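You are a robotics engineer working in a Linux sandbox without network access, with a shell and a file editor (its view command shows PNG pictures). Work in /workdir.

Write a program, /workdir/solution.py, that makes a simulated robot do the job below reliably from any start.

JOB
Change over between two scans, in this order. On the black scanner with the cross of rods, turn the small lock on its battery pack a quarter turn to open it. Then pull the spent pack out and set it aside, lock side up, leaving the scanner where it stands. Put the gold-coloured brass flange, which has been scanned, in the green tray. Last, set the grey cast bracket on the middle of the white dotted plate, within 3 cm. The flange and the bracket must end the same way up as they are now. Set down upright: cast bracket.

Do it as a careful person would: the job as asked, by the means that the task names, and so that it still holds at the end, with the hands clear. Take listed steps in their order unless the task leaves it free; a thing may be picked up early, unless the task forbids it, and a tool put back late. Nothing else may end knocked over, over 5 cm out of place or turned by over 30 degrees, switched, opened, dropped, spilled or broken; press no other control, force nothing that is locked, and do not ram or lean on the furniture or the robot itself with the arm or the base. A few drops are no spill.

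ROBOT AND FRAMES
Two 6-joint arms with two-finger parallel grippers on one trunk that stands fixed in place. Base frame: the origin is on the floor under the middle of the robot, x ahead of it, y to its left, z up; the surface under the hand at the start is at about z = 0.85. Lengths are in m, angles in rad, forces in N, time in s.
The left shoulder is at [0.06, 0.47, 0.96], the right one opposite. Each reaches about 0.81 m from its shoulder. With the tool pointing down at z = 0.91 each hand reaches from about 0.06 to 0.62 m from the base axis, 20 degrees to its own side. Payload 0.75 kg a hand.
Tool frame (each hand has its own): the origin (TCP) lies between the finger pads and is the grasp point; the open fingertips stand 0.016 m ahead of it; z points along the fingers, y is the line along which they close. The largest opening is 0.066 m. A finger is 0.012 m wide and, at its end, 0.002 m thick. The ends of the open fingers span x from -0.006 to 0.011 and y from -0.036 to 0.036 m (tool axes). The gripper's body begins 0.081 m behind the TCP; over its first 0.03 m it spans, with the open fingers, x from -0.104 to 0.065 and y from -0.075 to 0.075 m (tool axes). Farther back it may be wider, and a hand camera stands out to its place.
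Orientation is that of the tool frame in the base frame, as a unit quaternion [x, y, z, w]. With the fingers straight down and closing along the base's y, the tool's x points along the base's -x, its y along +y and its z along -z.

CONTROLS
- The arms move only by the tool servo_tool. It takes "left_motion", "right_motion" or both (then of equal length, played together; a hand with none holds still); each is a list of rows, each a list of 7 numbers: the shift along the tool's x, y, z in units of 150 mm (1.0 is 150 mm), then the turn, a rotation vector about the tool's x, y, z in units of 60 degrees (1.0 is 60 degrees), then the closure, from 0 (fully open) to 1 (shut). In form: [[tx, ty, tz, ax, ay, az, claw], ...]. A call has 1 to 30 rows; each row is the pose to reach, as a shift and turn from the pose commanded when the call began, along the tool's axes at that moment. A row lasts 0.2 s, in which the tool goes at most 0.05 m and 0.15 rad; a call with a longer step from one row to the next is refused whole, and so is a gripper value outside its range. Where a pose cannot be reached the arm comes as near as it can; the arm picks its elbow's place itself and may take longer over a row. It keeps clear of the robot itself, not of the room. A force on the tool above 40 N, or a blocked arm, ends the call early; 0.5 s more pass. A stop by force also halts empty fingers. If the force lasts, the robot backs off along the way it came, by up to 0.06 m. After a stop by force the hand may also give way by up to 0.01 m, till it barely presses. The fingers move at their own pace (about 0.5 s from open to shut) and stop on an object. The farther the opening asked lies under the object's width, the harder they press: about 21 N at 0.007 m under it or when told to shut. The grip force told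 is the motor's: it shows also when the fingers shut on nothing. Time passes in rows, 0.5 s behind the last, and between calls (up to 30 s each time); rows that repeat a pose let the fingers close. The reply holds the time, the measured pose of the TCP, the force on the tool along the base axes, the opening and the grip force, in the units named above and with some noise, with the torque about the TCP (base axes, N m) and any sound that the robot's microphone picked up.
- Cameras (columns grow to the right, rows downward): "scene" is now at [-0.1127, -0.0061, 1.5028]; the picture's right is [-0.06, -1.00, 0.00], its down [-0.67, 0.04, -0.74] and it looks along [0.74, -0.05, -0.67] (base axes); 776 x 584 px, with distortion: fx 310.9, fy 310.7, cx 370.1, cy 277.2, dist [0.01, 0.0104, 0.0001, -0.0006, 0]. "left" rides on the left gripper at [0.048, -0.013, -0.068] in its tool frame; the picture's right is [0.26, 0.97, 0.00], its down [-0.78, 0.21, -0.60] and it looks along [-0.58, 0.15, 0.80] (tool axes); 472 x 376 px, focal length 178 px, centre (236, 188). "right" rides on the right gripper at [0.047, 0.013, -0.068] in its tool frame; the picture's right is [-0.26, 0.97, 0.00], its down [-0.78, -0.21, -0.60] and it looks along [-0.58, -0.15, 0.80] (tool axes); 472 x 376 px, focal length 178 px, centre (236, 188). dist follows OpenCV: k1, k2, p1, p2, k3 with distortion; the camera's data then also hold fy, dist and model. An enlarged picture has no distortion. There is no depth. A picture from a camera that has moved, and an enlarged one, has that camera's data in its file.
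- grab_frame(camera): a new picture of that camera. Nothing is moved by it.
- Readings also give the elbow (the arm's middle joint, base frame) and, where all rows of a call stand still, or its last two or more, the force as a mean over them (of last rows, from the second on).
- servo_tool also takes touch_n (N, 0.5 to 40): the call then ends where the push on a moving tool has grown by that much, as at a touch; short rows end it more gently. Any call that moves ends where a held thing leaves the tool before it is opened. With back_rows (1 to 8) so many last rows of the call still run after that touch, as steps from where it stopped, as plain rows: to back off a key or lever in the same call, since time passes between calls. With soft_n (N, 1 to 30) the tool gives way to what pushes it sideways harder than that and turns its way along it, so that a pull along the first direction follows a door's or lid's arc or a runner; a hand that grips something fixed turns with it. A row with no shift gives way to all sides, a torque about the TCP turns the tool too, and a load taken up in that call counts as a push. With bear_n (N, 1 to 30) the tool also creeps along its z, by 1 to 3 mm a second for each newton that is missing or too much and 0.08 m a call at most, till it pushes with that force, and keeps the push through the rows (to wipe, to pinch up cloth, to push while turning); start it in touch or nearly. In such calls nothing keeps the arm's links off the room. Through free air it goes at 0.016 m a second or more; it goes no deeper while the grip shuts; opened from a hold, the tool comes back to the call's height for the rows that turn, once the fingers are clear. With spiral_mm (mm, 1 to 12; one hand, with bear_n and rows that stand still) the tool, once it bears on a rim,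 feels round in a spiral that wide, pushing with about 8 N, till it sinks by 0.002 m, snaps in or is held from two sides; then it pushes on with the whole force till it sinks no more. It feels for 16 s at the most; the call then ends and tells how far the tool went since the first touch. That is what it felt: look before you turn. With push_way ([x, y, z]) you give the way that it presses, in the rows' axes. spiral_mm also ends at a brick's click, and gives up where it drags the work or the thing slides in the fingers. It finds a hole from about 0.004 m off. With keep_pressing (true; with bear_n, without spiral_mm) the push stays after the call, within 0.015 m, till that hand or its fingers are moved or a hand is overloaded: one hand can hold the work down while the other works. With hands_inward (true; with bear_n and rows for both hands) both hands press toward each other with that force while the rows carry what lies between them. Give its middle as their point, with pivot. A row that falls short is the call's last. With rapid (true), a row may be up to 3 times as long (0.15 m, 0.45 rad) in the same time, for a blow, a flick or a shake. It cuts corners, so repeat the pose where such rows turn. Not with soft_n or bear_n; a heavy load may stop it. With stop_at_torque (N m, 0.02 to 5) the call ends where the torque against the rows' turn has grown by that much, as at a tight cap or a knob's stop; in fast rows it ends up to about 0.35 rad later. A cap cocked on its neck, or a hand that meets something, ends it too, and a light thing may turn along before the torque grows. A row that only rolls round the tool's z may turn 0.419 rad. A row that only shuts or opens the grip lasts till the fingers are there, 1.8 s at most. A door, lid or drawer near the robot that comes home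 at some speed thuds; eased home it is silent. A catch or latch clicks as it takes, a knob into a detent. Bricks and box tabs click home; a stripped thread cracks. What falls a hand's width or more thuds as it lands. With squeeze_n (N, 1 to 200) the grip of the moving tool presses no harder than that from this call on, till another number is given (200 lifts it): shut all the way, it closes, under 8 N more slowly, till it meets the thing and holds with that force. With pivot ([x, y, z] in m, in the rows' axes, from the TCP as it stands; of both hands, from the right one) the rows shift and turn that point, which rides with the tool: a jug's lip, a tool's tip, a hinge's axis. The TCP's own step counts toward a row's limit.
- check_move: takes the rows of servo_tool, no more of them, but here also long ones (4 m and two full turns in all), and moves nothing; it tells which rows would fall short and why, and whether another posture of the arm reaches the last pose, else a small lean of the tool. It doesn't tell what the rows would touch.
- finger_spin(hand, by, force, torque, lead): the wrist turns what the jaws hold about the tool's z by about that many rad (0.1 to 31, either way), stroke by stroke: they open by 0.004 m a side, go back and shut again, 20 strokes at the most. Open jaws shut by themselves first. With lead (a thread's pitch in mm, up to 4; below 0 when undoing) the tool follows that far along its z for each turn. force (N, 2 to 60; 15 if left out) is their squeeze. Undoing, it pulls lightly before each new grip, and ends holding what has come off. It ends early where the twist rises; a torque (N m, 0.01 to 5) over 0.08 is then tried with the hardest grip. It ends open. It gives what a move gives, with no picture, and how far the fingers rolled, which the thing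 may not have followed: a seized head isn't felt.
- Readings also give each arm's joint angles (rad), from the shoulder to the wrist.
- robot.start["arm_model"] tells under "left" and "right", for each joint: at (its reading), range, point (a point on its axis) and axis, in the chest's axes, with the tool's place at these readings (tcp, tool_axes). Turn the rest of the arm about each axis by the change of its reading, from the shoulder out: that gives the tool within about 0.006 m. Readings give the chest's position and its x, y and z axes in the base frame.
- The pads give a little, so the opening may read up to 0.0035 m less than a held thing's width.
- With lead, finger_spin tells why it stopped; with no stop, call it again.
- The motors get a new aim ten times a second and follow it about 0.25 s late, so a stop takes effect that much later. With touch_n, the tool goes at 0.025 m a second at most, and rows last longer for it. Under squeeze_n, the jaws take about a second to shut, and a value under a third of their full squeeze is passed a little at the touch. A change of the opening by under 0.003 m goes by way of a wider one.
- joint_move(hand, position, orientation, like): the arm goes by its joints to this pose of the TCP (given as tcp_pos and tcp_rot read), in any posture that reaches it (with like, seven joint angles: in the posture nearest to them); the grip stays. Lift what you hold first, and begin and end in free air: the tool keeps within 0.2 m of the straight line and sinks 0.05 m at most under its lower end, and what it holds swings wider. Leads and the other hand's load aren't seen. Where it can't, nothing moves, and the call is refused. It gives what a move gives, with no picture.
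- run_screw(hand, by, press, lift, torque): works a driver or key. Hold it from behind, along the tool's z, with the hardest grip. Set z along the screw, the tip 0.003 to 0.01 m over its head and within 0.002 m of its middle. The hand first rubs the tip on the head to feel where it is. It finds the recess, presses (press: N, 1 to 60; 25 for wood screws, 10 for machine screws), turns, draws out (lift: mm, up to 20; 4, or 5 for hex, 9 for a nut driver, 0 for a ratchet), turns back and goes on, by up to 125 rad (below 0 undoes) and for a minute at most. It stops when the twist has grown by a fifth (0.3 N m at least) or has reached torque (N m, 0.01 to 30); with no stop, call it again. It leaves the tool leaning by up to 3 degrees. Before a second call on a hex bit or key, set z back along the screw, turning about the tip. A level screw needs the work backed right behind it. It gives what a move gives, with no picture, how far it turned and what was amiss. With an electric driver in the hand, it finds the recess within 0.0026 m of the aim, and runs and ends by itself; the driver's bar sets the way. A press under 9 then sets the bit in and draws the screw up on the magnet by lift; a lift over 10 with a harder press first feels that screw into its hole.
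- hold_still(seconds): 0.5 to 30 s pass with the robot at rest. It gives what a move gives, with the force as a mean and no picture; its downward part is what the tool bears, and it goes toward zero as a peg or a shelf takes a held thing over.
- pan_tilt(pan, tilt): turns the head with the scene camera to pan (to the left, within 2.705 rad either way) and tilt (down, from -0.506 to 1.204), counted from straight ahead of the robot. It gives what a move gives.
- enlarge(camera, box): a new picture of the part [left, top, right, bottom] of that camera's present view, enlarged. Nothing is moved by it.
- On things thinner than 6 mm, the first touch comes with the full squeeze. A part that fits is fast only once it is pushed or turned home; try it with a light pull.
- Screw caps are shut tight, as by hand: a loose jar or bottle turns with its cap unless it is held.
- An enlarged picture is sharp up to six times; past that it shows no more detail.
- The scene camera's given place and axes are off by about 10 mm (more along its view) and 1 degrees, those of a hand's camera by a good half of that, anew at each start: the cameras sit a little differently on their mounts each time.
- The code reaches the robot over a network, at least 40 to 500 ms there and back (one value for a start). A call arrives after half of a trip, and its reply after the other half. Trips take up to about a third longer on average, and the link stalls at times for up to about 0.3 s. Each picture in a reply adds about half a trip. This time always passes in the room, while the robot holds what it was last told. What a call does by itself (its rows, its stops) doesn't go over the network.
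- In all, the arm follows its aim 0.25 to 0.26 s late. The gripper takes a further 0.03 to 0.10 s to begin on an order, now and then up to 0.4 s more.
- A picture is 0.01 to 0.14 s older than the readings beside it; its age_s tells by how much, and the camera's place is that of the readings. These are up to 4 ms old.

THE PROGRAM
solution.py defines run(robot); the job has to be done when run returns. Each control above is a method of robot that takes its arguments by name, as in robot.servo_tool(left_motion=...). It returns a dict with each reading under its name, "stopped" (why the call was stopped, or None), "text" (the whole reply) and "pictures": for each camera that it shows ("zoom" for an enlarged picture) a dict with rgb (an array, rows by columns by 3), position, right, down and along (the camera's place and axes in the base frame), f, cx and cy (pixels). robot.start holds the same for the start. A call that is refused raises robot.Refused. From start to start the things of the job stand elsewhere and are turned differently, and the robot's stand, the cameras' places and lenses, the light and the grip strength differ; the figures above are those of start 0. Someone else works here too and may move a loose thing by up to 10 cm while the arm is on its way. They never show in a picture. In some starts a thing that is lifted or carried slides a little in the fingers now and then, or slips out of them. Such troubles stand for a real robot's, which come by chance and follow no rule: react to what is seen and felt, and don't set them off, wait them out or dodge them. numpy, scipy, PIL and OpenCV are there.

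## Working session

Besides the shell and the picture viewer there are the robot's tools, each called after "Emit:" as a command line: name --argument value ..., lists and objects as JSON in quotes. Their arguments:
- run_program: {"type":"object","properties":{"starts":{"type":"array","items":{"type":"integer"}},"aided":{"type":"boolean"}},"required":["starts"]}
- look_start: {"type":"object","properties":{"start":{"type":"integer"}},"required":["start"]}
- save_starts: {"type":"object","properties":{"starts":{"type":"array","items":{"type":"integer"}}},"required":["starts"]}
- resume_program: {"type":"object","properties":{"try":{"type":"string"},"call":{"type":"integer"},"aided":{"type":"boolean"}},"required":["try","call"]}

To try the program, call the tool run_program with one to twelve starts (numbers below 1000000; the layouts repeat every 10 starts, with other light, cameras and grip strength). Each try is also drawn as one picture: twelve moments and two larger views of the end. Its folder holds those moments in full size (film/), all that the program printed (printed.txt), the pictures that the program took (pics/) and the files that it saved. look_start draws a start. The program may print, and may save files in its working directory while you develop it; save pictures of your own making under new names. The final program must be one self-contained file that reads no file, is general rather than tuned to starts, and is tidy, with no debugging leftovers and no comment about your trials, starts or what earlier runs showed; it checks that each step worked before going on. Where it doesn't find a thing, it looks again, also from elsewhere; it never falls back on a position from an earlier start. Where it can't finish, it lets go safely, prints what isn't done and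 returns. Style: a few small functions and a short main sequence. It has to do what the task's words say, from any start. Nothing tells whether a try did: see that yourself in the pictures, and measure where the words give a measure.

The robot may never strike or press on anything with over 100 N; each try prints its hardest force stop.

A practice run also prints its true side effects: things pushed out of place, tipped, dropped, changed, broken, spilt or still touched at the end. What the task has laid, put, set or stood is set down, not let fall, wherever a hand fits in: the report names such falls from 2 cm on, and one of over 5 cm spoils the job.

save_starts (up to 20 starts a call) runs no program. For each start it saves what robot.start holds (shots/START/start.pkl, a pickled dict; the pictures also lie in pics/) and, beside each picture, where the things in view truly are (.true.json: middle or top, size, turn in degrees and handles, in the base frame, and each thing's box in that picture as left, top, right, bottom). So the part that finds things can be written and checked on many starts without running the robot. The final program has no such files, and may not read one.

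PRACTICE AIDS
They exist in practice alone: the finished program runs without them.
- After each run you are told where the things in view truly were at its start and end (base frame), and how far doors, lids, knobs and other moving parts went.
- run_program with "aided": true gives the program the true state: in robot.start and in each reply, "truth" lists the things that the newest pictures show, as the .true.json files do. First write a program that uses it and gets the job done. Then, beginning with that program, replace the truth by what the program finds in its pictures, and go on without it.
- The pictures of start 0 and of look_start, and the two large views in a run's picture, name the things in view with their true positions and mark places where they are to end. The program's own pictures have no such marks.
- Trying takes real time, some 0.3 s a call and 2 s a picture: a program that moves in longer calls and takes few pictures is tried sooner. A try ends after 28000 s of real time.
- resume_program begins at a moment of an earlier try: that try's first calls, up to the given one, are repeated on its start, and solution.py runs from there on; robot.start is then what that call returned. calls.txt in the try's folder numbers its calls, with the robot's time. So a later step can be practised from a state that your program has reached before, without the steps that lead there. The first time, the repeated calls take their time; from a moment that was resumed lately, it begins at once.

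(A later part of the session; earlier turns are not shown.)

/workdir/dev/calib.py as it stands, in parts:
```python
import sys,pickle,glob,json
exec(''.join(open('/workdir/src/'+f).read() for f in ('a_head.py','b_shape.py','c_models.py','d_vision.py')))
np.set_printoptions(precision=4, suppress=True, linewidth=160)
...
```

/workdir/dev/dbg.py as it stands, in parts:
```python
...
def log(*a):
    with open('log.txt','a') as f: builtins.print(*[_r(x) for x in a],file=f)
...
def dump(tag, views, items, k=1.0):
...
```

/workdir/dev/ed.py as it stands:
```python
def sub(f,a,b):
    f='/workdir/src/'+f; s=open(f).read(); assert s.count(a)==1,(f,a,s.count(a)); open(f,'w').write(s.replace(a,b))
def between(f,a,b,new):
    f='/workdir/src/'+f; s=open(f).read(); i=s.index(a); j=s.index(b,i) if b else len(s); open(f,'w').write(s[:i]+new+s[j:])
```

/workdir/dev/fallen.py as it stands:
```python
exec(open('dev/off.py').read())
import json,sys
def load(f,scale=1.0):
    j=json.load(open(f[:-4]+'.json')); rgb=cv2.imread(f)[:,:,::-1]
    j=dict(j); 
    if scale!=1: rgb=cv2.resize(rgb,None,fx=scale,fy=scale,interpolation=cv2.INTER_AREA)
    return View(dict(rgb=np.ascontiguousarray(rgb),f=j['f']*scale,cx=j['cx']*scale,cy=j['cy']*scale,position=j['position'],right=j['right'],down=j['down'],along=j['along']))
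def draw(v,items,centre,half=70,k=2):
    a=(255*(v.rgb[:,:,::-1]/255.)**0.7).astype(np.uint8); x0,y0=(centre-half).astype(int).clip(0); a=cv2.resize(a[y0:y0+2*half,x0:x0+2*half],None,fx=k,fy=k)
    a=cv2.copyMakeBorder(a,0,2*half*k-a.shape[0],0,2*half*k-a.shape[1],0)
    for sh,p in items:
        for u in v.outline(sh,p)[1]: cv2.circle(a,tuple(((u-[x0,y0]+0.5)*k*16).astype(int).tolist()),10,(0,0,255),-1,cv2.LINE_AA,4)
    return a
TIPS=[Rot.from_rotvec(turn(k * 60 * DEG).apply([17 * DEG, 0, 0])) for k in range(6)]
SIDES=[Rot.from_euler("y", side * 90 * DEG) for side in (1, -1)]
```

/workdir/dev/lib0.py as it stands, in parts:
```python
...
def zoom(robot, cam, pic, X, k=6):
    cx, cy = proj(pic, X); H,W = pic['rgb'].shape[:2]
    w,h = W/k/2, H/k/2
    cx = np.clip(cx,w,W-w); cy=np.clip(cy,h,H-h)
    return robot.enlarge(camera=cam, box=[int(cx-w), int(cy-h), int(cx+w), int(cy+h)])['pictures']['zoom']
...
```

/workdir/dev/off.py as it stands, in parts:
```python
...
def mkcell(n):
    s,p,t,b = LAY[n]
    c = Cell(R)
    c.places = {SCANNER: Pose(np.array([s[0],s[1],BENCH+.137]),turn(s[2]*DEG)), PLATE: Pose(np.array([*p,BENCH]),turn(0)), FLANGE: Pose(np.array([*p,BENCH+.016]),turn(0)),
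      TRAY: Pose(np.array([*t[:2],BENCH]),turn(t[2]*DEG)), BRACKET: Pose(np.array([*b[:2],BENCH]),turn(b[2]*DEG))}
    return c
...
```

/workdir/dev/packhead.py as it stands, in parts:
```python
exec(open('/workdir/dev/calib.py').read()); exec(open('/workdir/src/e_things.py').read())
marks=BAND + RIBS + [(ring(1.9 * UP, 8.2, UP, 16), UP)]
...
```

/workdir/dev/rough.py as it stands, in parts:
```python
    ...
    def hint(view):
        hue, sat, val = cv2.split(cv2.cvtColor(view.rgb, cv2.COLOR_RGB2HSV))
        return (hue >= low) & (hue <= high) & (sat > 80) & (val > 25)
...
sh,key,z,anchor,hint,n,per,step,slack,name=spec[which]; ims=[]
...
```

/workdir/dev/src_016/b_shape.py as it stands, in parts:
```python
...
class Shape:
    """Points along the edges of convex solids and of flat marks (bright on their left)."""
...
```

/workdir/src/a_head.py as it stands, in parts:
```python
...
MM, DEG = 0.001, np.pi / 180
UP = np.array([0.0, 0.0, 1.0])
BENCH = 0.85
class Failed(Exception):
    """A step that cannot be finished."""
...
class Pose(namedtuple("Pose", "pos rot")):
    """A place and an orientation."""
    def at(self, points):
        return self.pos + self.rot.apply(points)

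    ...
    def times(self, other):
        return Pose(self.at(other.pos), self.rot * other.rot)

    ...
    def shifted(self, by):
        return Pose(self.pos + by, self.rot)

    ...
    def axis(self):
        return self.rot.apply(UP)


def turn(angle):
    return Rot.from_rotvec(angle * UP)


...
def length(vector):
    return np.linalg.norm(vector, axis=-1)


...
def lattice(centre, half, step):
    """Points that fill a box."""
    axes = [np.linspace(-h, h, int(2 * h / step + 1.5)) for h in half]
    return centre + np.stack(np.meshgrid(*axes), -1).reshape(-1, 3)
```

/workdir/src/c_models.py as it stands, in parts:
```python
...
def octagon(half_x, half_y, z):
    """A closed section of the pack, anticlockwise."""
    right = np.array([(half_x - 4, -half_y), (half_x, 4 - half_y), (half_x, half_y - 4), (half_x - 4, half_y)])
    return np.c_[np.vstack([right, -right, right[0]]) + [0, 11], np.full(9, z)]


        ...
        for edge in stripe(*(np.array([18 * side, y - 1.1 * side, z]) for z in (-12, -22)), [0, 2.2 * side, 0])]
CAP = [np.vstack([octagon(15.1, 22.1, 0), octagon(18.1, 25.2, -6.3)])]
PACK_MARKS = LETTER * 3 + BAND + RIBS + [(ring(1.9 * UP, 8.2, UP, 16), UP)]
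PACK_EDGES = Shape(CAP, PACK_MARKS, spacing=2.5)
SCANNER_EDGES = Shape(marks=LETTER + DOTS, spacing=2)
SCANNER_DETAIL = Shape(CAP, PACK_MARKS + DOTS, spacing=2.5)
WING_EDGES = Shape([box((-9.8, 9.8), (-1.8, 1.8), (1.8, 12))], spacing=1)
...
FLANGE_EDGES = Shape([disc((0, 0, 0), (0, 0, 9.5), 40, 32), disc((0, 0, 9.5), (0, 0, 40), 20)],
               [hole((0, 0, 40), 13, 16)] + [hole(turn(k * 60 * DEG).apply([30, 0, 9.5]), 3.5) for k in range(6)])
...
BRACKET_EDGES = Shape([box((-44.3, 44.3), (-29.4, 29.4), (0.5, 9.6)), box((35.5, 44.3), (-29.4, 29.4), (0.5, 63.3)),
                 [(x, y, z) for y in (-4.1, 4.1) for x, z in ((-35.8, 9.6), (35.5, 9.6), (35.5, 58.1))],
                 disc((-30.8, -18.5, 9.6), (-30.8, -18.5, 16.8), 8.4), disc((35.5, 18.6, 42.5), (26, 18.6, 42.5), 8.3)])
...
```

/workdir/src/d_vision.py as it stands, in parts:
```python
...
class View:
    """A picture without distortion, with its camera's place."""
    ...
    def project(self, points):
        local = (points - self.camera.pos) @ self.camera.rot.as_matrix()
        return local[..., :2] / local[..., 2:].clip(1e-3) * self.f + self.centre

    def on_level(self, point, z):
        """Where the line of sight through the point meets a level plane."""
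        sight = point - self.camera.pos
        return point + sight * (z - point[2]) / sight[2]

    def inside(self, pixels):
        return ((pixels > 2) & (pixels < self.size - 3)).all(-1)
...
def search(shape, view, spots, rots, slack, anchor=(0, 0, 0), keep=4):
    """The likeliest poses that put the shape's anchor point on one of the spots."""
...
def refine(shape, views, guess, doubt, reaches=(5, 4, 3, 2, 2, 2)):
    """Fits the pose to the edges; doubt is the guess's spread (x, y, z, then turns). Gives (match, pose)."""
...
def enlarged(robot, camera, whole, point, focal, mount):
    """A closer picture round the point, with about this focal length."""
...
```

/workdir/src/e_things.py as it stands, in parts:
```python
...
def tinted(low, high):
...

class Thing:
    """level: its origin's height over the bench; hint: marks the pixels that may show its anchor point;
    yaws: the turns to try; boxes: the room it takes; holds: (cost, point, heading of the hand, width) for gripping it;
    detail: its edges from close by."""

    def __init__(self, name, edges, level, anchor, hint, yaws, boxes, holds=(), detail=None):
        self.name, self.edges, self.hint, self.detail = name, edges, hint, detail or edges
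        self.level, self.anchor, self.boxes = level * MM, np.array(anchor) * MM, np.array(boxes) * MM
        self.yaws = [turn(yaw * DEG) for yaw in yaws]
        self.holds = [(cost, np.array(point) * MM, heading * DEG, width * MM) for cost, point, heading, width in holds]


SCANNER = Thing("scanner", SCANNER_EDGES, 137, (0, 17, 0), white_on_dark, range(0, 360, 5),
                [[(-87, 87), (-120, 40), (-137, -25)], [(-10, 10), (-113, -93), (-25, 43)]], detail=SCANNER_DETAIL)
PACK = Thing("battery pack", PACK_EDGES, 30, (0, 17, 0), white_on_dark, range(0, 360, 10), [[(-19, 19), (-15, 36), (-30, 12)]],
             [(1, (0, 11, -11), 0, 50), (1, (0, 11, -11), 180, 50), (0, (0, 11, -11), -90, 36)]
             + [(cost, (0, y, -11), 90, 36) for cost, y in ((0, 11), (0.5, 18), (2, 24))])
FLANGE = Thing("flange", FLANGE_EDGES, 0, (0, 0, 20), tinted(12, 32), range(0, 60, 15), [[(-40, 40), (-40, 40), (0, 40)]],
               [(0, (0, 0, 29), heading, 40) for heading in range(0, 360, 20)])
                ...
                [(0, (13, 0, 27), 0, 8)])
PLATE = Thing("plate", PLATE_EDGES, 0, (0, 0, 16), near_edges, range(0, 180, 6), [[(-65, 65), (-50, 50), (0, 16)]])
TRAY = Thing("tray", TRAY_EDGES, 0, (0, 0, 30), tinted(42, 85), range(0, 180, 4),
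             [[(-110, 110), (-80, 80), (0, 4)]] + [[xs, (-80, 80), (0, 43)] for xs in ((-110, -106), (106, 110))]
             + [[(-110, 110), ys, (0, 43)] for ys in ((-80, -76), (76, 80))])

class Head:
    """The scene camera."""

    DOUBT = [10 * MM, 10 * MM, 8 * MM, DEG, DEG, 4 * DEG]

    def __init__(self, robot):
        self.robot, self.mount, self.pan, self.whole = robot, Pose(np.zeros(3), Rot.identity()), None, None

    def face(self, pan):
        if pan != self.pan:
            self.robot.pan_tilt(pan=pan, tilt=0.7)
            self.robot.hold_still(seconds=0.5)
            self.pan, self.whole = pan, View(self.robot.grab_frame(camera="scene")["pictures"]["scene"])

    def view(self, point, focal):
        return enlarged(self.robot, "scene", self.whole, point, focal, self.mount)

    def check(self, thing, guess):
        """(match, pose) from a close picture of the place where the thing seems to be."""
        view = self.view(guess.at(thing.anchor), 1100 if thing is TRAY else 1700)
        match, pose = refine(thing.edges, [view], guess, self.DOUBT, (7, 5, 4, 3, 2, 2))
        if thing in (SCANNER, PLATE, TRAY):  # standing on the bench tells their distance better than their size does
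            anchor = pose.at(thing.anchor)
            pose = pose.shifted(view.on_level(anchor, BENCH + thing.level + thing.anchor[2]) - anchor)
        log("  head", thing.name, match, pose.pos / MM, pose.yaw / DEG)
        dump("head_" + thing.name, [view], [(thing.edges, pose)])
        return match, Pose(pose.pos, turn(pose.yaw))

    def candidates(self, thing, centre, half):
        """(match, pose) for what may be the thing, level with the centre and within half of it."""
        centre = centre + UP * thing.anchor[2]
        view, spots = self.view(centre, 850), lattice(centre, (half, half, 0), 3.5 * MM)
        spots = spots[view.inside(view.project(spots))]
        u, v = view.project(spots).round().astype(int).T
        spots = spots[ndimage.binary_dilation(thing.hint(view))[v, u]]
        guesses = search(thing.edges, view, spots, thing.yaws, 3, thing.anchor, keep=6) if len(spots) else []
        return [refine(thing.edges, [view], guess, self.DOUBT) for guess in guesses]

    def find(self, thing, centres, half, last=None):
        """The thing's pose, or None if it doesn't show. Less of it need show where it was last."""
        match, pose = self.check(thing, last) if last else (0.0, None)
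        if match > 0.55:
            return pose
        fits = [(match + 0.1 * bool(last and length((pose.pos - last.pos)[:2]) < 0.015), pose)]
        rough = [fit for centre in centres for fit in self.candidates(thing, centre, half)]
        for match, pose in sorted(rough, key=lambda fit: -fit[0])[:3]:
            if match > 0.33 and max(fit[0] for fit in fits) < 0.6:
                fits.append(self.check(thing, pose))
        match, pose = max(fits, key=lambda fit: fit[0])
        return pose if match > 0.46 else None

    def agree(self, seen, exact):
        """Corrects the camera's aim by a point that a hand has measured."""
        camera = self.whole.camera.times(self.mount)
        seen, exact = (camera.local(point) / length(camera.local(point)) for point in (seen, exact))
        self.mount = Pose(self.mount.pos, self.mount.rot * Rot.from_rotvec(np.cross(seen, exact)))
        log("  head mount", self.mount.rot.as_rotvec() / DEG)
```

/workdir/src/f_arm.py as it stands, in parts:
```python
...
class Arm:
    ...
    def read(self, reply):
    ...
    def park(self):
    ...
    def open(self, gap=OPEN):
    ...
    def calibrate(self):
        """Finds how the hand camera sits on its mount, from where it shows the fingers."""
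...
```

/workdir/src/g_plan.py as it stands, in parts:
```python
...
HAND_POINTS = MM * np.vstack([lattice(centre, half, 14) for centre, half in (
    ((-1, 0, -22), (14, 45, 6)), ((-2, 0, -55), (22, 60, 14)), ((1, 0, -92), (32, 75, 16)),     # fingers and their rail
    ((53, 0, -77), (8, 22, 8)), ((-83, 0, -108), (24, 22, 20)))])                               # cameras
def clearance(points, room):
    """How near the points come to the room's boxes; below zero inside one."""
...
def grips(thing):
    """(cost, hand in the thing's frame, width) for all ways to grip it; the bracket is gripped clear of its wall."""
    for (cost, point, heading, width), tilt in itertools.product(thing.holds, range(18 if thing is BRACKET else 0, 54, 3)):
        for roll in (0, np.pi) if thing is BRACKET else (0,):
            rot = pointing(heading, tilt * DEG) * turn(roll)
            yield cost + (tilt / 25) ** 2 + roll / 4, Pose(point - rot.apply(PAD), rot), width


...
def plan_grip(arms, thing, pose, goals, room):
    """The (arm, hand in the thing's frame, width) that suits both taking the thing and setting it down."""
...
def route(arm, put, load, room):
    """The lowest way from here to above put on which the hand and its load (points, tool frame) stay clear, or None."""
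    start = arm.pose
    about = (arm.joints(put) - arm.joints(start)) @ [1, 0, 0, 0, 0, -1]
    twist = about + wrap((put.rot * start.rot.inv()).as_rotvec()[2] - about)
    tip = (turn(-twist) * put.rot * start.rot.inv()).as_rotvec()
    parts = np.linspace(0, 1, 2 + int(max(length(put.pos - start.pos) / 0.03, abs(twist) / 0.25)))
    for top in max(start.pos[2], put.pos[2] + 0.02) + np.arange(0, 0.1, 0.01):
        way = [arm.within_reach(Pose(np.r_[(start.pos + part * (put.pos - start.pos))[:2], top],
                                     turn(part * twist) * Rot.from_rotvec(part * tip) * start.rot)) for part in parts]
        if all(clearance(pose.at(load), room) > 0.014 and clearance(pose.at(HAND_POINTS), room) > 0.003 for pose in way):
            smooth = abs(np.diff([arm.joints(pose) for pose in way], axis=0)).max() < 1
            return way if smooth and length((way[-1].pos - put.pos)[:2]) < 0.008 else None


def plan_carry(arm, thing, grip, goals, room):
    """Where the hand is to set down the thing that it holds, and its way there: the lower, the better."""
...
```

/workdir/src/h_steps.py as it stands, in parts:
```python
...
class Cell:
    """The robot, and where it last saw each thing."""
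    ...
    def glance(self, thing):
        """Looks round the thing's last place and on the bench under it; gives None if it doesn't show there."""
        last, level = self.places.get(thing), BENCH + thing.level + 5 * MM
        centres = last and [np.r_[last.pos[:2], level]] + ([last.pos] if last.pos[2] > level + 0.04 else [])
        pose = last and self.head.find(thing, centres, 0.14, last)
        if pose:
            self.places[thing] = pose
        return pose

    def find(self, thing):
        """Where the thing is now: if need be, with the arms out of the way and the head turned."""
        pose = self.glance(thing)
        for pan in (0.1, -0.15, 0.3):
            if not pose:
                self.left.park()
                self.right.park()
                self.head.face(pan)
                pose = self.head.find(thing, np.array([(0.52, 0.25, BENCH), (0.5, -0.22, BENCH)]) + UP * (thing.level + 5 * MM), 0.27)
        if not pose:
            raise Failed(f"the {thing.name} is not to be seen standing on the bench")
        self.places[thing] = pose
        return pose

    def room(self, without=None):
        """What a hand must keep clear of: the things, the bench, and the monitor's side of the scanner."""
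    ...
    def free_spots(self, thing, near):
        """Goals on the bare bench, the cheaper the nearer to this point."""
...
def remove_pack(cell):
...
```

View /workdir/pics/m.png

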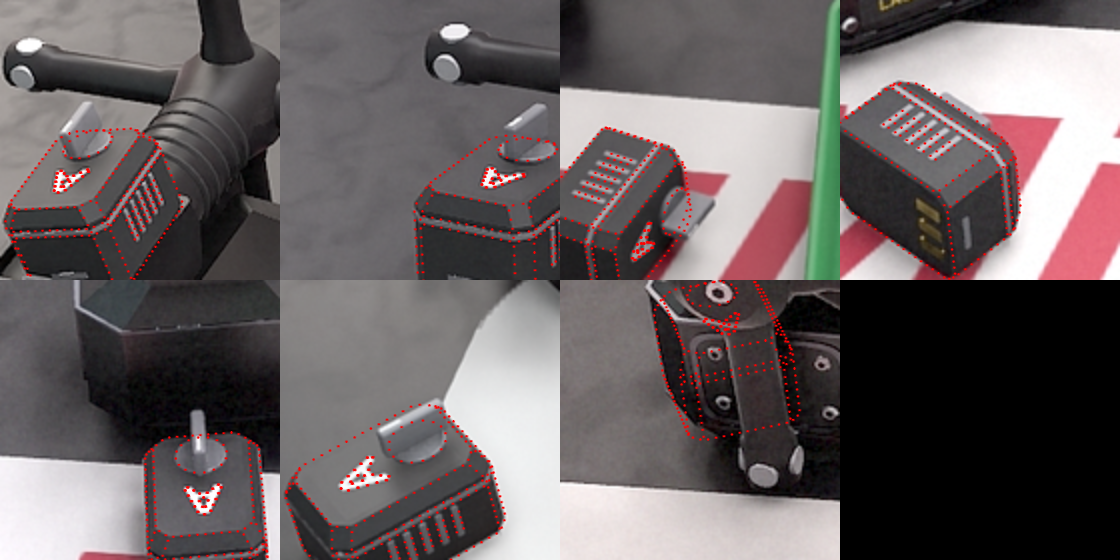

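```bash
cd /workdir; cat > dev/f2.py <<'E'
exec(open('dev/fallen.py').read())
t=np.array([.465,-.027,.856]); ims=[]
fs=[f for f in sorted(glob.glob('runs/024_start79/pics/*zoom.png')) if int(f.split('/')[-1][:3])>=146]
V=[(f,load(f)) for f in fs]; V=[(f,v) for f,v in V if v.camera.pos[2]>1.4 and v.inside(v.project(t))]
print([(f[-12:-9],round(v.f)) for f,v in V])
lo=[v for f,v in V if v.f<1000][0]; hi=[v for f,v in V if v.f>1500][0]
for D in (6,10):
  D=[10 * MM, 10 * MM, 8 * MM, D*DEG, D*DEG, 4 * DEG]
  for rests,tag in (([turn(0)],'up'),(TIPS+[turn(0)],'tips')):
        t0=time.time(); S=FLANGE_EDGES
        spots=lattice(np.r_[t[:2]+[0.02,-0.03],0.875],(.14,.14,0),3.5*MM); spots=spots[lo.inside(lo.project(spots))]
        u,w=lo.project(spots).round().astype(int).T; spots=spots[FLANGE.hint(lo)[w,u]]
        gs=search(S,lo,spots,[r*y for y in FLANGE.yaws for r in rests],3,FLANGE.anchor,keep=6)
        fits=sorted([refine(S,[lo],g,D) for g in gs],key=lambda f:-f[0])[:3]
        fine=[refine(S,[hi],p,D,(7,5,4,3,2,2)) for m,p in fits]
        print(tag,len(spots),'%.1fs'%(time.time()-t0),' | '.join('%.2f>%.2f %dmm tilt%.0f'%(m0,m,length(p.pos-t)/MM,np.arccos(p.axis[2])/DEG) for (m0,_),(m,p) in zip(fits,fine)))
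E
python3 dev/f2.py
```

```text
[('146', 1694), ('147', 850), ('148', 1693), ('149', 1697), ('150', 1698), ('151', 850), ('152', 850), ('153', 1698), ('154', 1698), ('155', 1699), ('159', 850), ('160', 850), ('161', 1698), ('162', 1698), ('163', 1698), ('167', 849), ('168', 854), ('169', 1699), ('170', 1706), ('171', 1699)]
up 1896 0.5s 0.34>0.23 100mm tilt5 | 0.33>0.23 110mm tilt3 | 0.32>0.21 98mm tilt6
tips 1896 0.9s 0.76>0.75 24mm tilt17 | 0.39>0.24 108mm tilt19 | 0.34>0.22 107mm tilt16
up 1896 0.5s 0.34>0.23 100mm tilt6 | 0.33>0.22 109mm tilt4 | 0.32>0.21 98mm tilt6
tips 1896 0.9s 0.76>0.75 24mm tilt17 | 0.39>0.24 108mm tilt19 | 0.34>0.22 107mm tilt16
```

```bash
cd /workdir; python3 - <<'E'
exec(open('dev/ed.py').read())
sub('c_models.py','''CAP = [np.vstack([octagon(15.1, 22.1, 0), octagon(18.1, 25.2, -6.3)])]
''','''CAP = np.vstack([octagon(15.1, 22.1, 0), octagon(18.1, 25.2, -6.3)])
''')
sub('c_models.py','PACK_EDGES = Shape(CAP,','PACK_EDGES = Shape([np.vstack([CAP, octagon(18.1, 25.2, -30)])],')
sub('c_models.py','SCANNER_DETAIL = Shape(CAP,','SCANNER_DETAIL = Shape([CAP],')
between('e_things.py','class Thing:','SCANNER = Thing','''class Thing:
    """level: its origin's height over the bench; hint: marks the pixels that may show its anchor point;
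    yaws: the turns to try; boxes: the room it takes; holds: (cost, point, heading of the hand, width) for gripping it;
    falls: how it may lie after a slip; detail: its edges from close by."""

    def __init__(self, name, edges, level, anchor, hint, yaws, boxes, holds=(), falls=(), detail=None):
        self.name, self.edges, self.hint, self.detail = name, edges, hint, detail or edges
        self.level, self.anchor, self.boxes = level * MM, np.array(anchor) * MM, np.array(boxes) * MM
        self.upright = [turn(yaw * DEG) for yaw in yaws]
        self.fallen = [rot * fall for rot in self.upright for fall in falls]
        self.holds = [(cost, np.array(point) * MM, heading * DEG, width * MM) for cost, point, heading, width in holds]


def tipped(by, count):
    return [Rot.from_rotvec(turn(k * 2 * np.pi / count).apply([0, by * DEG, 0])) for k in range(count)]


''')
between('e_things.py','PACK = Thing','PLATE = Thing','''PACK = Thing("battery pack", PACK_EDGES, 30, (0, 11, -15), near_edges, range(0, 360, 10), [[(-19, 19), (-15, 36), (-30, 12)]],
             [(cost, (0, y, -11), heading, width) for cost, y, heading, width in
              ((1, 11, 0, 50), (1, 11, 180, 50), (0, 11, -90, 36), (0, 11, 90, 36), (0.5, 18, 90, 36), (2, 24, 90, 36))], tipped(90, 4))
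FLANGE = Thing("flange", FLANGE_EDGES, 0, (0, 0, 20), tinted(12, 32), range(0, 60, 15), [[(-40, 40), (-40, 40), (0, 40)]],
               [(0, (0, 0, 29), heading, 40) for heading in range(0, 360, 20)], tipped(16, 6) + tipped(34, 12))
BRACKET = Thing("bracket", BRACKET_EDGES, 0, (10, 0, 20), near_edges, range(0, 360, 10), [[(-45, 45), (-30, 30), (0, 64)]],
                [(0, (13, 0, 27), 0, 8)], tipped(17, 4))
''')
between('e_things.py','class Head:','    def agree','''class Head:
    """The scene camera."""

    def __init__(self, robot):
        self.robot, self.mount, self.pan, self.whole = robot, Pose(np.zeros(3), Rot.identity()), None, None

    def face(self, pan):
        if pan != self.pan:
            self.robot.pan_tilt(pan=pan, tilt=0.7)
            self.robot.hold_still(seconds=0.5)
            self.pan, self.whole = pan, View(self.robot.grab_frame(camera="scene")["pictures"]["scene"])

    def view(self, point, focal):
        return enlarged(self.robot, "scene", self.whole, point, focal, self.mount)

    @staticmethod
    def fit(thing, view, guess):
        tilt = 5 * DEG if thing.fallen else DEG
        return refine(thing.edges, [view], guess, [10 * MM, 10 * MM, 8 * MM, tilt, tilt, 4 * DEG], (7, 5, 4, 3, 2, 2))

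    def check(self, thing, guess):
        """(match, pose) from a close picture of the place where the thing seems to be; a fallen one must show better."""
        view = self.view(guess.at(thing.anchor), 1100 if thing is TRAY else 1700)
        match, pose = self.fit(thing, view, guess)
        log("  head", thing.name, match, pose.pos / MM, pose.yaw / DEG, "tilt", np.arccos(pose.axis[2]) / DEG)
        dump("head_" + thing.name, [view], [(thing.edges, pose)])
        if not thing.fallen:  # standing on the bench tells its distance better than its size does
            anchor = pose.at(thing.anchor)
            pose = pose.shifted(view.on_level(anchor, BENCH + thing.level + thing.anchor[2]) - anchor)
        return (match, Pose(pose.pos, turn(pose.yaw))) if pose.axis[2] > np.cos(8 * DEG) else (match - 0.1, pose)

    def candidates(self, thing, centre, half, rots):
        """(match, pose) for what may be the thing, level with the centre and within half of it."""
        centre = centre + UP * thing.anchor[2]
        view, spots = self.view(centre, 850), lattice(centre, (half, half, 0), 3.5 * MM)
        spots = spots[view.inside(view.project(spots))]
        u, v = view.project(spots).round().astype(int).T
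        spots = spots[ndimage.binary_dilation(thing.hint(view))[v, u]]
        guesses = search(thing.edges, view, spots, rots, 3, thing.anchor, keep=6) if len(spots) else []
        return [self.fit(thing, view, guess) for guess in guesses]

    def find(self, thing, centres, half, rots, last=None):
        """The thing's pose, or None if it doesn't show. Less of it need show where it was last."""
        match, pose = self.check(thing, last) if last else (0.0, None)
        if match > 0.55:
            return pose
        fits = [(match + 0.1 * bool(last and length((pose.pos - last.pos)[:2]) < 0.015), pose)]
        rough = [fit for centre in centres for fit in self.candidates(thing, centre, half, rots)]
        for match, pose in sorted(rough, key=lambda fit: -fit[0])[:3]:
            if match > 0.33 and max(fit[0] for fit in fits) < 0.6:
                fits.append(self.check(thing, pose))
        match, pose = max(fits, key=lambda fit: fit[0])
        return pose if match > 0.46 else None

''')
sub('h_steps.py','self.head.find(thing, centres, 0.14, last)','self.head.find(thing, centres, 0.14, thing.upright, last)')
between('h_steps.py','        pose = self.glance(thing)\n        for pan','        self.places[thing] = pose\n        return pose\n\n    def room','''        pose, rots = self.glance(thing), thing.upright + thing.fallen * (thing in self.places)
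        for pan in (0.1, -0.15, 0.3):
            if not pose:
                self.left.park()
                self.right.park()
                self.head.face(pan)
                pose = self.head.find(thing, [(0.52, 0.25, BENCH), (0.5, -0.22, BENCH)] + UP * (thing.level + 5 * MM), 0.27, rots)
        if not pose:
            raise Failed(f"the {thing.name} is not to be seen on the bench")
''')
sub('g_plan.py','range(18 if thing is BRACKET else 0, 54, 3)','range(18 if thing is BRACKET else 0, 62, 3)')
sub('g_plan.py','abs(twist) / 0.25)))\n','abs(twist) / 0.25, length(tip) / 0.25)))\n    margin = min(0.014, clearance(start.at(load) + 0.03 * UP, room))\n')
sub('g_plan.py','clearance(pose.at(load), room) > 0.014 and','clearance(pose.at(load), room) >= margin and')
E
python3 dev/t1.py 2>&1 | grep -E 'plan grip' | cut -c1-100 | paste - - - | cut -c1-230
cat > dev/test_rec.py <<'E'

def run(robot):
    cell = Cell(robot); cell.head.face(0.1)
    cell.left.calibrate()
    for thing in (TRAY, PLATE, FLANGE, BRACKET): cell.find(thing)
    S={(.586,.345):(.585,.346,56),(.589,.229):(.589,.229,36),(.614,.343):(.613,.343,82),(.617,.201):(.617,.201,102)}
    t=cell.places[TRAY].pos
    k=int(np.argmin([length(t[:2]-np.array(p)) for p in ((.5,.08),(.366,-.058),(.418,.056),(.375,.005))]))
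    x,y,a=list(S.values())[k]
    cell.places[SCANNER]=cell.places[PACK]=Pose(np.array([x,y,.987]),turn(a*DEG))
    try: remove_pack(cell); print('ok')
    except Failed as e: print(e)
E
dev/mk.sh dev/test_rec.py; tail -1 runs/026_start7[234]/calls.txt runs/026_start55/calls.txt
```

```text
plan grip battery pack 14.6 ['left', 39.0, -4.0, 36.0, 12.0, 586.6]	plan grip flange 10.9 ['right', 51.0, 40.0, 40.0, 36.1, 456.2]	plan grip bracket 1.7 ['right', 27.0, 174.0, 8.0, 44.3, 475.7]
plan grip battery pack 4.4 ['left', 18.0, -6.0, 50.0, 34.4, 534.8]	plan grip flange 9.0 ['right', 39.0, 40.0, 40.0, 41.5, 492.3]	plan grip bracket 1.6 ['right', 27.0, -63.0, 8.0, 44.3, 475.1]
plan grip battery pack 3.0 ['left', 18.0, -12.0, 36.0, 34.4, 539.6]	plan grip flange 4.3 ['right', 36.0, 40.0, 40.0, 42.3, 449.2]	plan grip bracket 0.6 ['right', 18.0, 61.0, 8.0, 47.4, 365.4]
plan grip battery pack 2.9 ['left', 12.0, -41.0, 36.0, 36.2, 541.8]	plan grip flange 13.3 ['right', 48.0, 40.0, 40.0, 31.6, 464.6]	plan grip bracket 1.6 ['right', 27.0, -66.0, 8.0, 44.3, 501.0]
plan grip battery pack 4.1 ['left', 21.0, -57.0, 36.0, 30.5, 554.5]	plan grip flange 0.8 ['right', 21.0, 40.0, 40.0, 48.4, 501.3]	plan grip bracket 0.8 ['right', 18.0, -91.0, 8.0, 40.0, 424.8]
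plan grip battery pack 5.2 ['left', 33.0, 12.0, 36.0, 29.0, 560.7]	plan grip flange 1.6 ['right', 24.0, 40.0, 40.0, 47.4, 490.6]	plan grip bracket 0.7 ['right', 18.0, 116.0, 8.0, 47.4, 385.4]
plan grip battery pack 4.1 ['left', 30.0, 0.0, 36.0, 30.2, 545.8]	plan grip flange 15.0 ['right', 39.0, 40.0, 40.0, 34.0, 505.7]	plan grip flange 5.3 ['left', 42.0, -49.6, 40.0, 35.1, 480.0]
plan grip bracket 2.0 ['right', 30.0, 148.0, 8.0, 43.2, 506.3]	plan grip battery pack 8.4 ['left', 51.0, 5.0, 36.0, 21.2, 565.8]	plan grip flange 4.1 ['right', 36.0, 20.0, 40.0, 42.8, 405.3]
plan grip bracket 0.6 ['right', 18.0, 84.0, 8.0, 47.4, 341.5]	plan grip battery pack 3.1 ['left', 12.0, -47.0, 36.0, 36.2, 538.2]	plan grip flange 8.3 ['right', 42.0, 40.0, 40.0, 40.2, 429.9]
plan grip bracket 0.5 ['right', 18.0, 12.0, 8.0, 47.4, 286.5]	plan grip battery pack 3.7 ['left', 21.0, -11.0, 36.0, 33.4, 548.7]	plan grip flange 14.5 ['right', 45.0, 20.0, 40.0, 18.9, 482.9]
plan grip bracket 1.5 ['right', 27.0, -2.0, 8.0, 44.3, 411.3]		tail: option used in invalid context -- 1
```

```bash
cd /workdir; for s in 72 73 74 55; do tail -n1 runs/026_start$s/calls.txt; done; python3 - <<'E'
exec(open('dev/off.py').read())
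# lying pack: which yaws can be stood up directly?
for xy in ((.51,.21),(.46,.33),(.55,.15)):
    out=[]
    for yaw in range(0,360,45):
        c=mkcell(4); seat=c.places[SCANNER].pos; c.places[SCANNER]=c.places[SCANNER].shifted([0.06,0.12,0])
        rot=turn(yaw*DEG)*Rot.from_euler('y',90*DEG); pose=Pose(np.array([*xy,.868]),rot)
        g=[x for x in c.free_spots(PACK, seat) if length((x[1]-seat)[:2])>0.12]
        import io,contextlib
        with contextlib.redirect_stdout(io.StringIO()):
            try:
                arm,grip,w=plan_grip([c.left],PACK,pose,g,c.room(PACK)); arm.pose=pose.times(grip).shifted(UP*0.018); r='t%.0f c%.0f'%(np.arccos(-grip.axis[2])/DEG,clearance(pose.times(grip).at(HAND_POINTS),c.room(PACK))/MM)
                put,way=plan_carry(arm,PACK,grip,g,c.room(PACK)); r+=' up%.0f c%.0f'%((way[0].pos[2]-put.pos[2])/MM,clearance(put.at(HAND_POINTS),c.room(PACK))/MM)
            except Failed as e: r=str(e)[-16:]
        out.append('%d:%s'%(yaw,r))
    print(xy,' | '.join(out))
E
```

```text
84 188.2 s enlarge
82 163.5 s enlarge
81 145.9 s enlarge
85 161.0 s enlarge
(0.51, 0.21) 0:the battery pack | 45:the battery pack | 90:t51 c4 up60 c22 | 135:t54 c4 up30 c17 | 180:t57 c-3 up30 c12 | 225:t51 c25 up30 c22 | 270:t60 c31 up30 c7 | 315: is out of reach
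(0.46, 0.33) 0:t60 c-34 up70 c7 | 45:t42 c-1 up70 c30 | 90:t57 c4 up30 c12 | 135:t60 c-2 up30 c7 | 180:t60 c-2 up30 c7 | 225:t60 c-2 up30 c7 | 270:t48 c17 up30 c27 | 315:t60 c-9 up30 c7
(0.55, 0.15) 0: is out of reach | 45:t30 c-57 up110 c35 | 90:t51 c3 up60 c22 | 135:t51 c25 up30 c22 | 180:t51 c14 up30 c22 | 225:t57 c10 up30 c12 | 270:t51 c-57 up60 c22 | 315: is out of reach
```

```bash
cd /workdir && cat dev/mk.sh && wc -l src/*.py && cat src/a_head.py src/b_shape.py src/c_models.py
```

```text
#!/bin/bash
# usage: mk.sh test.py  -> solution.py from src + debug + test
cd /workdir; cat src/a_head.py dev/dbg.py src/[b-y]_*.py "$@" > solution.py; python3 -m py_compile solution.py && rm -rf __pycache__
   77 src/a_head.py
   59 src/b_shape.py
   48 src/c_models.py
  122 src/d_vision.py
  113 src/e_things.py
  194 src/f_arm.py
  135 src/g_plan.py
  262 src/h_steps.py
 1010 total
"""Change-over between two scans: unlock and remove the scanner's battery pack,
put the brass flange in the green tray, set the cast bracket on the dotted plate.

Things are found by fitting edge models to pictures: roughly with the head camera,
then exactly with a hand camera that is first calibrated on its own fingers.
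"""
import contextlib
import itertools
from collections import namedtuple

import cv2
import numpy as np
from scipy import ndimage
from scipy.spatial import ConvexHull
from scipy.spatial.transform import Rotation as Rot

MM, DEG = 0.001, np.pi / 180
UP = np.array([0.0, 0.0, 1.0])
BENCH = 0.85


class Failed(Exception):
    """A step that cannot be finished."""


class Slipped(Exception):
    """The held thing has left the fingers."""


class Pose(namedtuple("Pose", "pos rot")):
    """A place and an orientation."""

    def at(self, points):
        return self.pos + self.rot.apply(points)

    def local(self, points):
        return self.rot.inv().apply(points - self.pos)

    def times(self, other):
        return Pose(self.at(other.pos), self.rot * other.rot)

    def inverse(self):
        return Pose(self.local(np.zeros(3)), self.rot.inv())

    def shifted(self, by):
        return Pose(self.pos + by, self.rot)

    @property
    def yaw(self):
        return bearing(self.rot.apply([1, 0, 0]))

    @property
    def axis(self):
        return self.rot.apply(UP)


def turn(angle):
    return Rot.from_rotvec(angle * UP)


def wrap(angle):
    return (angle + np.pi) % (2 * np.pi) - np.pi


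def length(vector):
    return np.linalg.norm(vector, axis=-1)


def bearing(vector):
    return np.arctan2(vector[1], vector[0])


def lattice(centre, half, step):
    """Points that fill a box."""
    axes = [np.linspace(-h, h, int(2 * h / step + 1.5)) for h in half]
    return centre + np.stack(np.meshgrid(*axes), -1).reshape(-1, 3)


# ---------------------------------------------------------------- edge models (in mm)

class Shape:
    """Points along the edges of convex solids and of flat marks (bright on their left)."""

    def __init__(self, solids=(), marks=(), spacing=3.0):
        edges, self.hulls = [], []
        for corners in solids:
            hull = ConvexHull(corners)
            self.hulls.append(hull.equations * [1, 1, 1, MM])
            for face, others in enumerate(hull.neighbors):
                for k, other in enumerate(others):
                    n1, n2 = hull.equations[[face, other], :3]
                    if other > face and n1 @ n2 < 0.9999:
                        edges.append((*hull.points[np.delete(hull.simplices[face], k)], n1, n2, False))
        for line, normal in marks:
            line = np.array(line, float)
            edges += [(a, b, normal, normal, True) for a, b in zip(line, line[1:])]
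        samples = []
        for a, b, *rest in edges:
            count = max(1, int(length(b - a) / spacing + 0.37))
            samples += [((a + (b - a) * (k + 0.5) / count) * MM, (b - a) / length(b - a), *rest) for k in range(count)]
        self.points, self.ways, self.n1, self.n2, self.marked = map(np.array, zip(*samples))

    def seen_from(self, eye):
        """Indices of the points that show as an edge from this place (own frame)."""
        sight = eye - self.points
        sight /= length(sight)[:, None]
        f1, f2 = (self.n1 * sight).sum(1), (self.n2 * sight).sum(1)
        crease = (self.n1 * self.n2).sum(1) < 0.8
        seen = np.where(self.marked, f1 > 0.25, (f1 * f2 < 0) | (crease & (f1 > 0)))
        start = self.points + 2 * MM * sight
        for planes in self.hulls:
            rate = sight @ planes[:, :3].T + 1e-12
            reach = -(start @ planes[:, :3].T + planes[:, 3] + 0.2 * MM) / rate
            seen &= np.where(rate < 0, reach, 0).max(1).clip(0) > np.where(rate > 0, reach, 9).min(1)
        return np.flatnonzero(seen)


def box(xs, ys, zs):
    return np.array(list(itertools.product(xs, ys, zs)), float)


def ring(centre, radius, normal=UP, count=12):
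    """A closed polygon, anticlockwise about the normal."""
    u = np.cross(normal, [0.6, 0.48, 0.64])
    angles = np.linspace(0, 2 * np.pi, count + 1)[:, None]
    return centre + radius * (np.cos(angles) * u + np.sin(angles) * np.cross(normal, u)) / length(u)


def disc(start, end, radius, count=24):
    axis = np.subtract(end, start) / length(np.subtract(end, start))
    return np.vstack([ring(centre, radius, axis, count)[1:] for centre in (start, end)])


def hole(centre, radius, count=8):
    return ring(centre, radius, UP, count)[::-1], UP


def fingers(gap):
    """The fingers' outline as the hand camera sees it (tool frame)."""
    lines = ([(7.3, 0, 16), (-2.4, 0, 16), (-15.5, 3.6, -20)], [(13.3, 15.4, -14), (7.3, 2.3, 16)], [(-0.4, 2.3, -6), (-9.1, 4.8, -30)])
    return Shape(marks=[([(x, side * (gap / 2 / MM + y), z) for x, y, z in line][::-side], np.array([0.6, 0, -0.8]))
                        for side in (1, -1) for line in lines], spacing=1.5)


def octagon(half_x, half_y, z):
    """A closed section of the pack, anticlockwise."""
    right = np.array([(half_x - 4, -half_y), (half_x, 4 - half_y), (half_x, half_y - 4), (half_x - 4, half_y)])
    return np.c_[np.vstack([right, -right, right[0]]) + [0, 11], np.full(9, z)]


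def stripe(start, end, across):
    """The two long edges of a light stripe on an upright face."""
    normal = np.cross(end - start, across)
    return [([start, end], normal / length(normal)), ([end + across, start + across], normal / length(normal))]


# Scanner and pack: origin on the pack's top under the lock, y toward the letter A and away from the rods.
LETTER = [([(x, 12.05 + y, 0) for x, y in line], UP) for line in (
    [(6.07, 0), (1.54, 12.45), (-1.54, 12.45), (-6.07, 0), (-3.48, 0), (-2.38, 3.18), (2.38, 3.18), (3.48, 0), (6.07, 0)],
    [(1.78, 5.14), (-1.78, 5.14), (0, 10.53), (1.78, 5.14)])]
DOTS = [(ring((0, -103, -44.4) + 79 * rod + 8.4 * face, 5.1, face, 8), face) for rod in np.array([(1, 0, 0), (-1, 0, 0), UP])
        for face in np.array([(0, 1, 0), (0, -1, 0), np.cross(rod, (0, 1, 0)), np.cross((0, 1, 0), rod)], float)]
RIM = octagon(18.2, 25.3, -8.8)
BAND = [edge for a, b in zip(RIM, RIM[1:]) for edge in stripe(a, b, 2.5 * UP)]
RIBS = [edge for side in (1, -1) for y in range(1, 22, 5)
        for edge in stripe(*(np.array([18 * side, y - 1.1 * side, z]) for z in (-12, -22)), [0, 2.2 * side, 0])]
CAP = np.vstack([octagon(15.1, 22.1, 0), octagon(18.1, 25.2, -6.3)])
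PACK_MARKS = LETTER * 3 + BAND + RIBS + [(ring(1.9 * UP, 8.2, UP, 16), UP)]
PACK_EDGES = Shape([np.vstack([CAP, octagon(18.1, 25.2, -30)])], PACK_MARKS, spacing=2.5)
SCANNER_EDGES = Shape(marks=LETTER + DOTS, spacing=2)
SCANNER_DETAIL = Shape([CAP], PACK_MARKS + DOTS, spacing=2.5)
WING_EDGES = Shape([box((-9.8, 9.8), (-1.8, 1.8), (1.8, 12))], spacing=1)

# The other things: origin under their middle.
FLANGE_EDGES = Shape([disc((0, 0, 0), (0, 0, 9.5), 40, 32), disc((0, 0, 9.5), (0, 0, 40), 20)],
               [hole((0, 0, 40), 13, 16)] + [hole(turn(k * 60 * DEG).apply([30, 0, 9.5]), 3.5) for k in range(6)])
PLATE_EDGES = Shape([box((-64.8, 64.8), (-49.5, 49.5), (2, 16))],
              [hole((-51.2 + 13 * i, -27.2 + 13.4 * j, 16), 2.7, 4) for i in range(9) for j in range(6)], spacing=4)
BRACKET_EDGES = Shape([box((-44.3, 44.3), (-29.4, 29.4), (0.5, 9.6)), box((35.5, 44.3), (-29.4, 29.4), (0.5, 63.3)),
                 [(x, y, z) for y in (-4.1, 4.1) for x, z in ((-35.8, 9.6), (35.5, 9.6), (35.5, 58.1))],
                 disc((-30.8, -18.5, 9.6), (-30.8, -18.5, 16.8), 8.4), disc((35.5, 18.6, 42.5), (26, 18.6, 42.5), 8.3)])

TRAY_EDGES = Shape([box((-110, 110), (-80, 80), (1, 42.5))],
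             [([(x * 106.7, y * 76.7, 42.5) for x, y in ((1, 1), (1, -1), (-1, -1), (-1, 1), (1, 1))], UP)], spacing=8)
```

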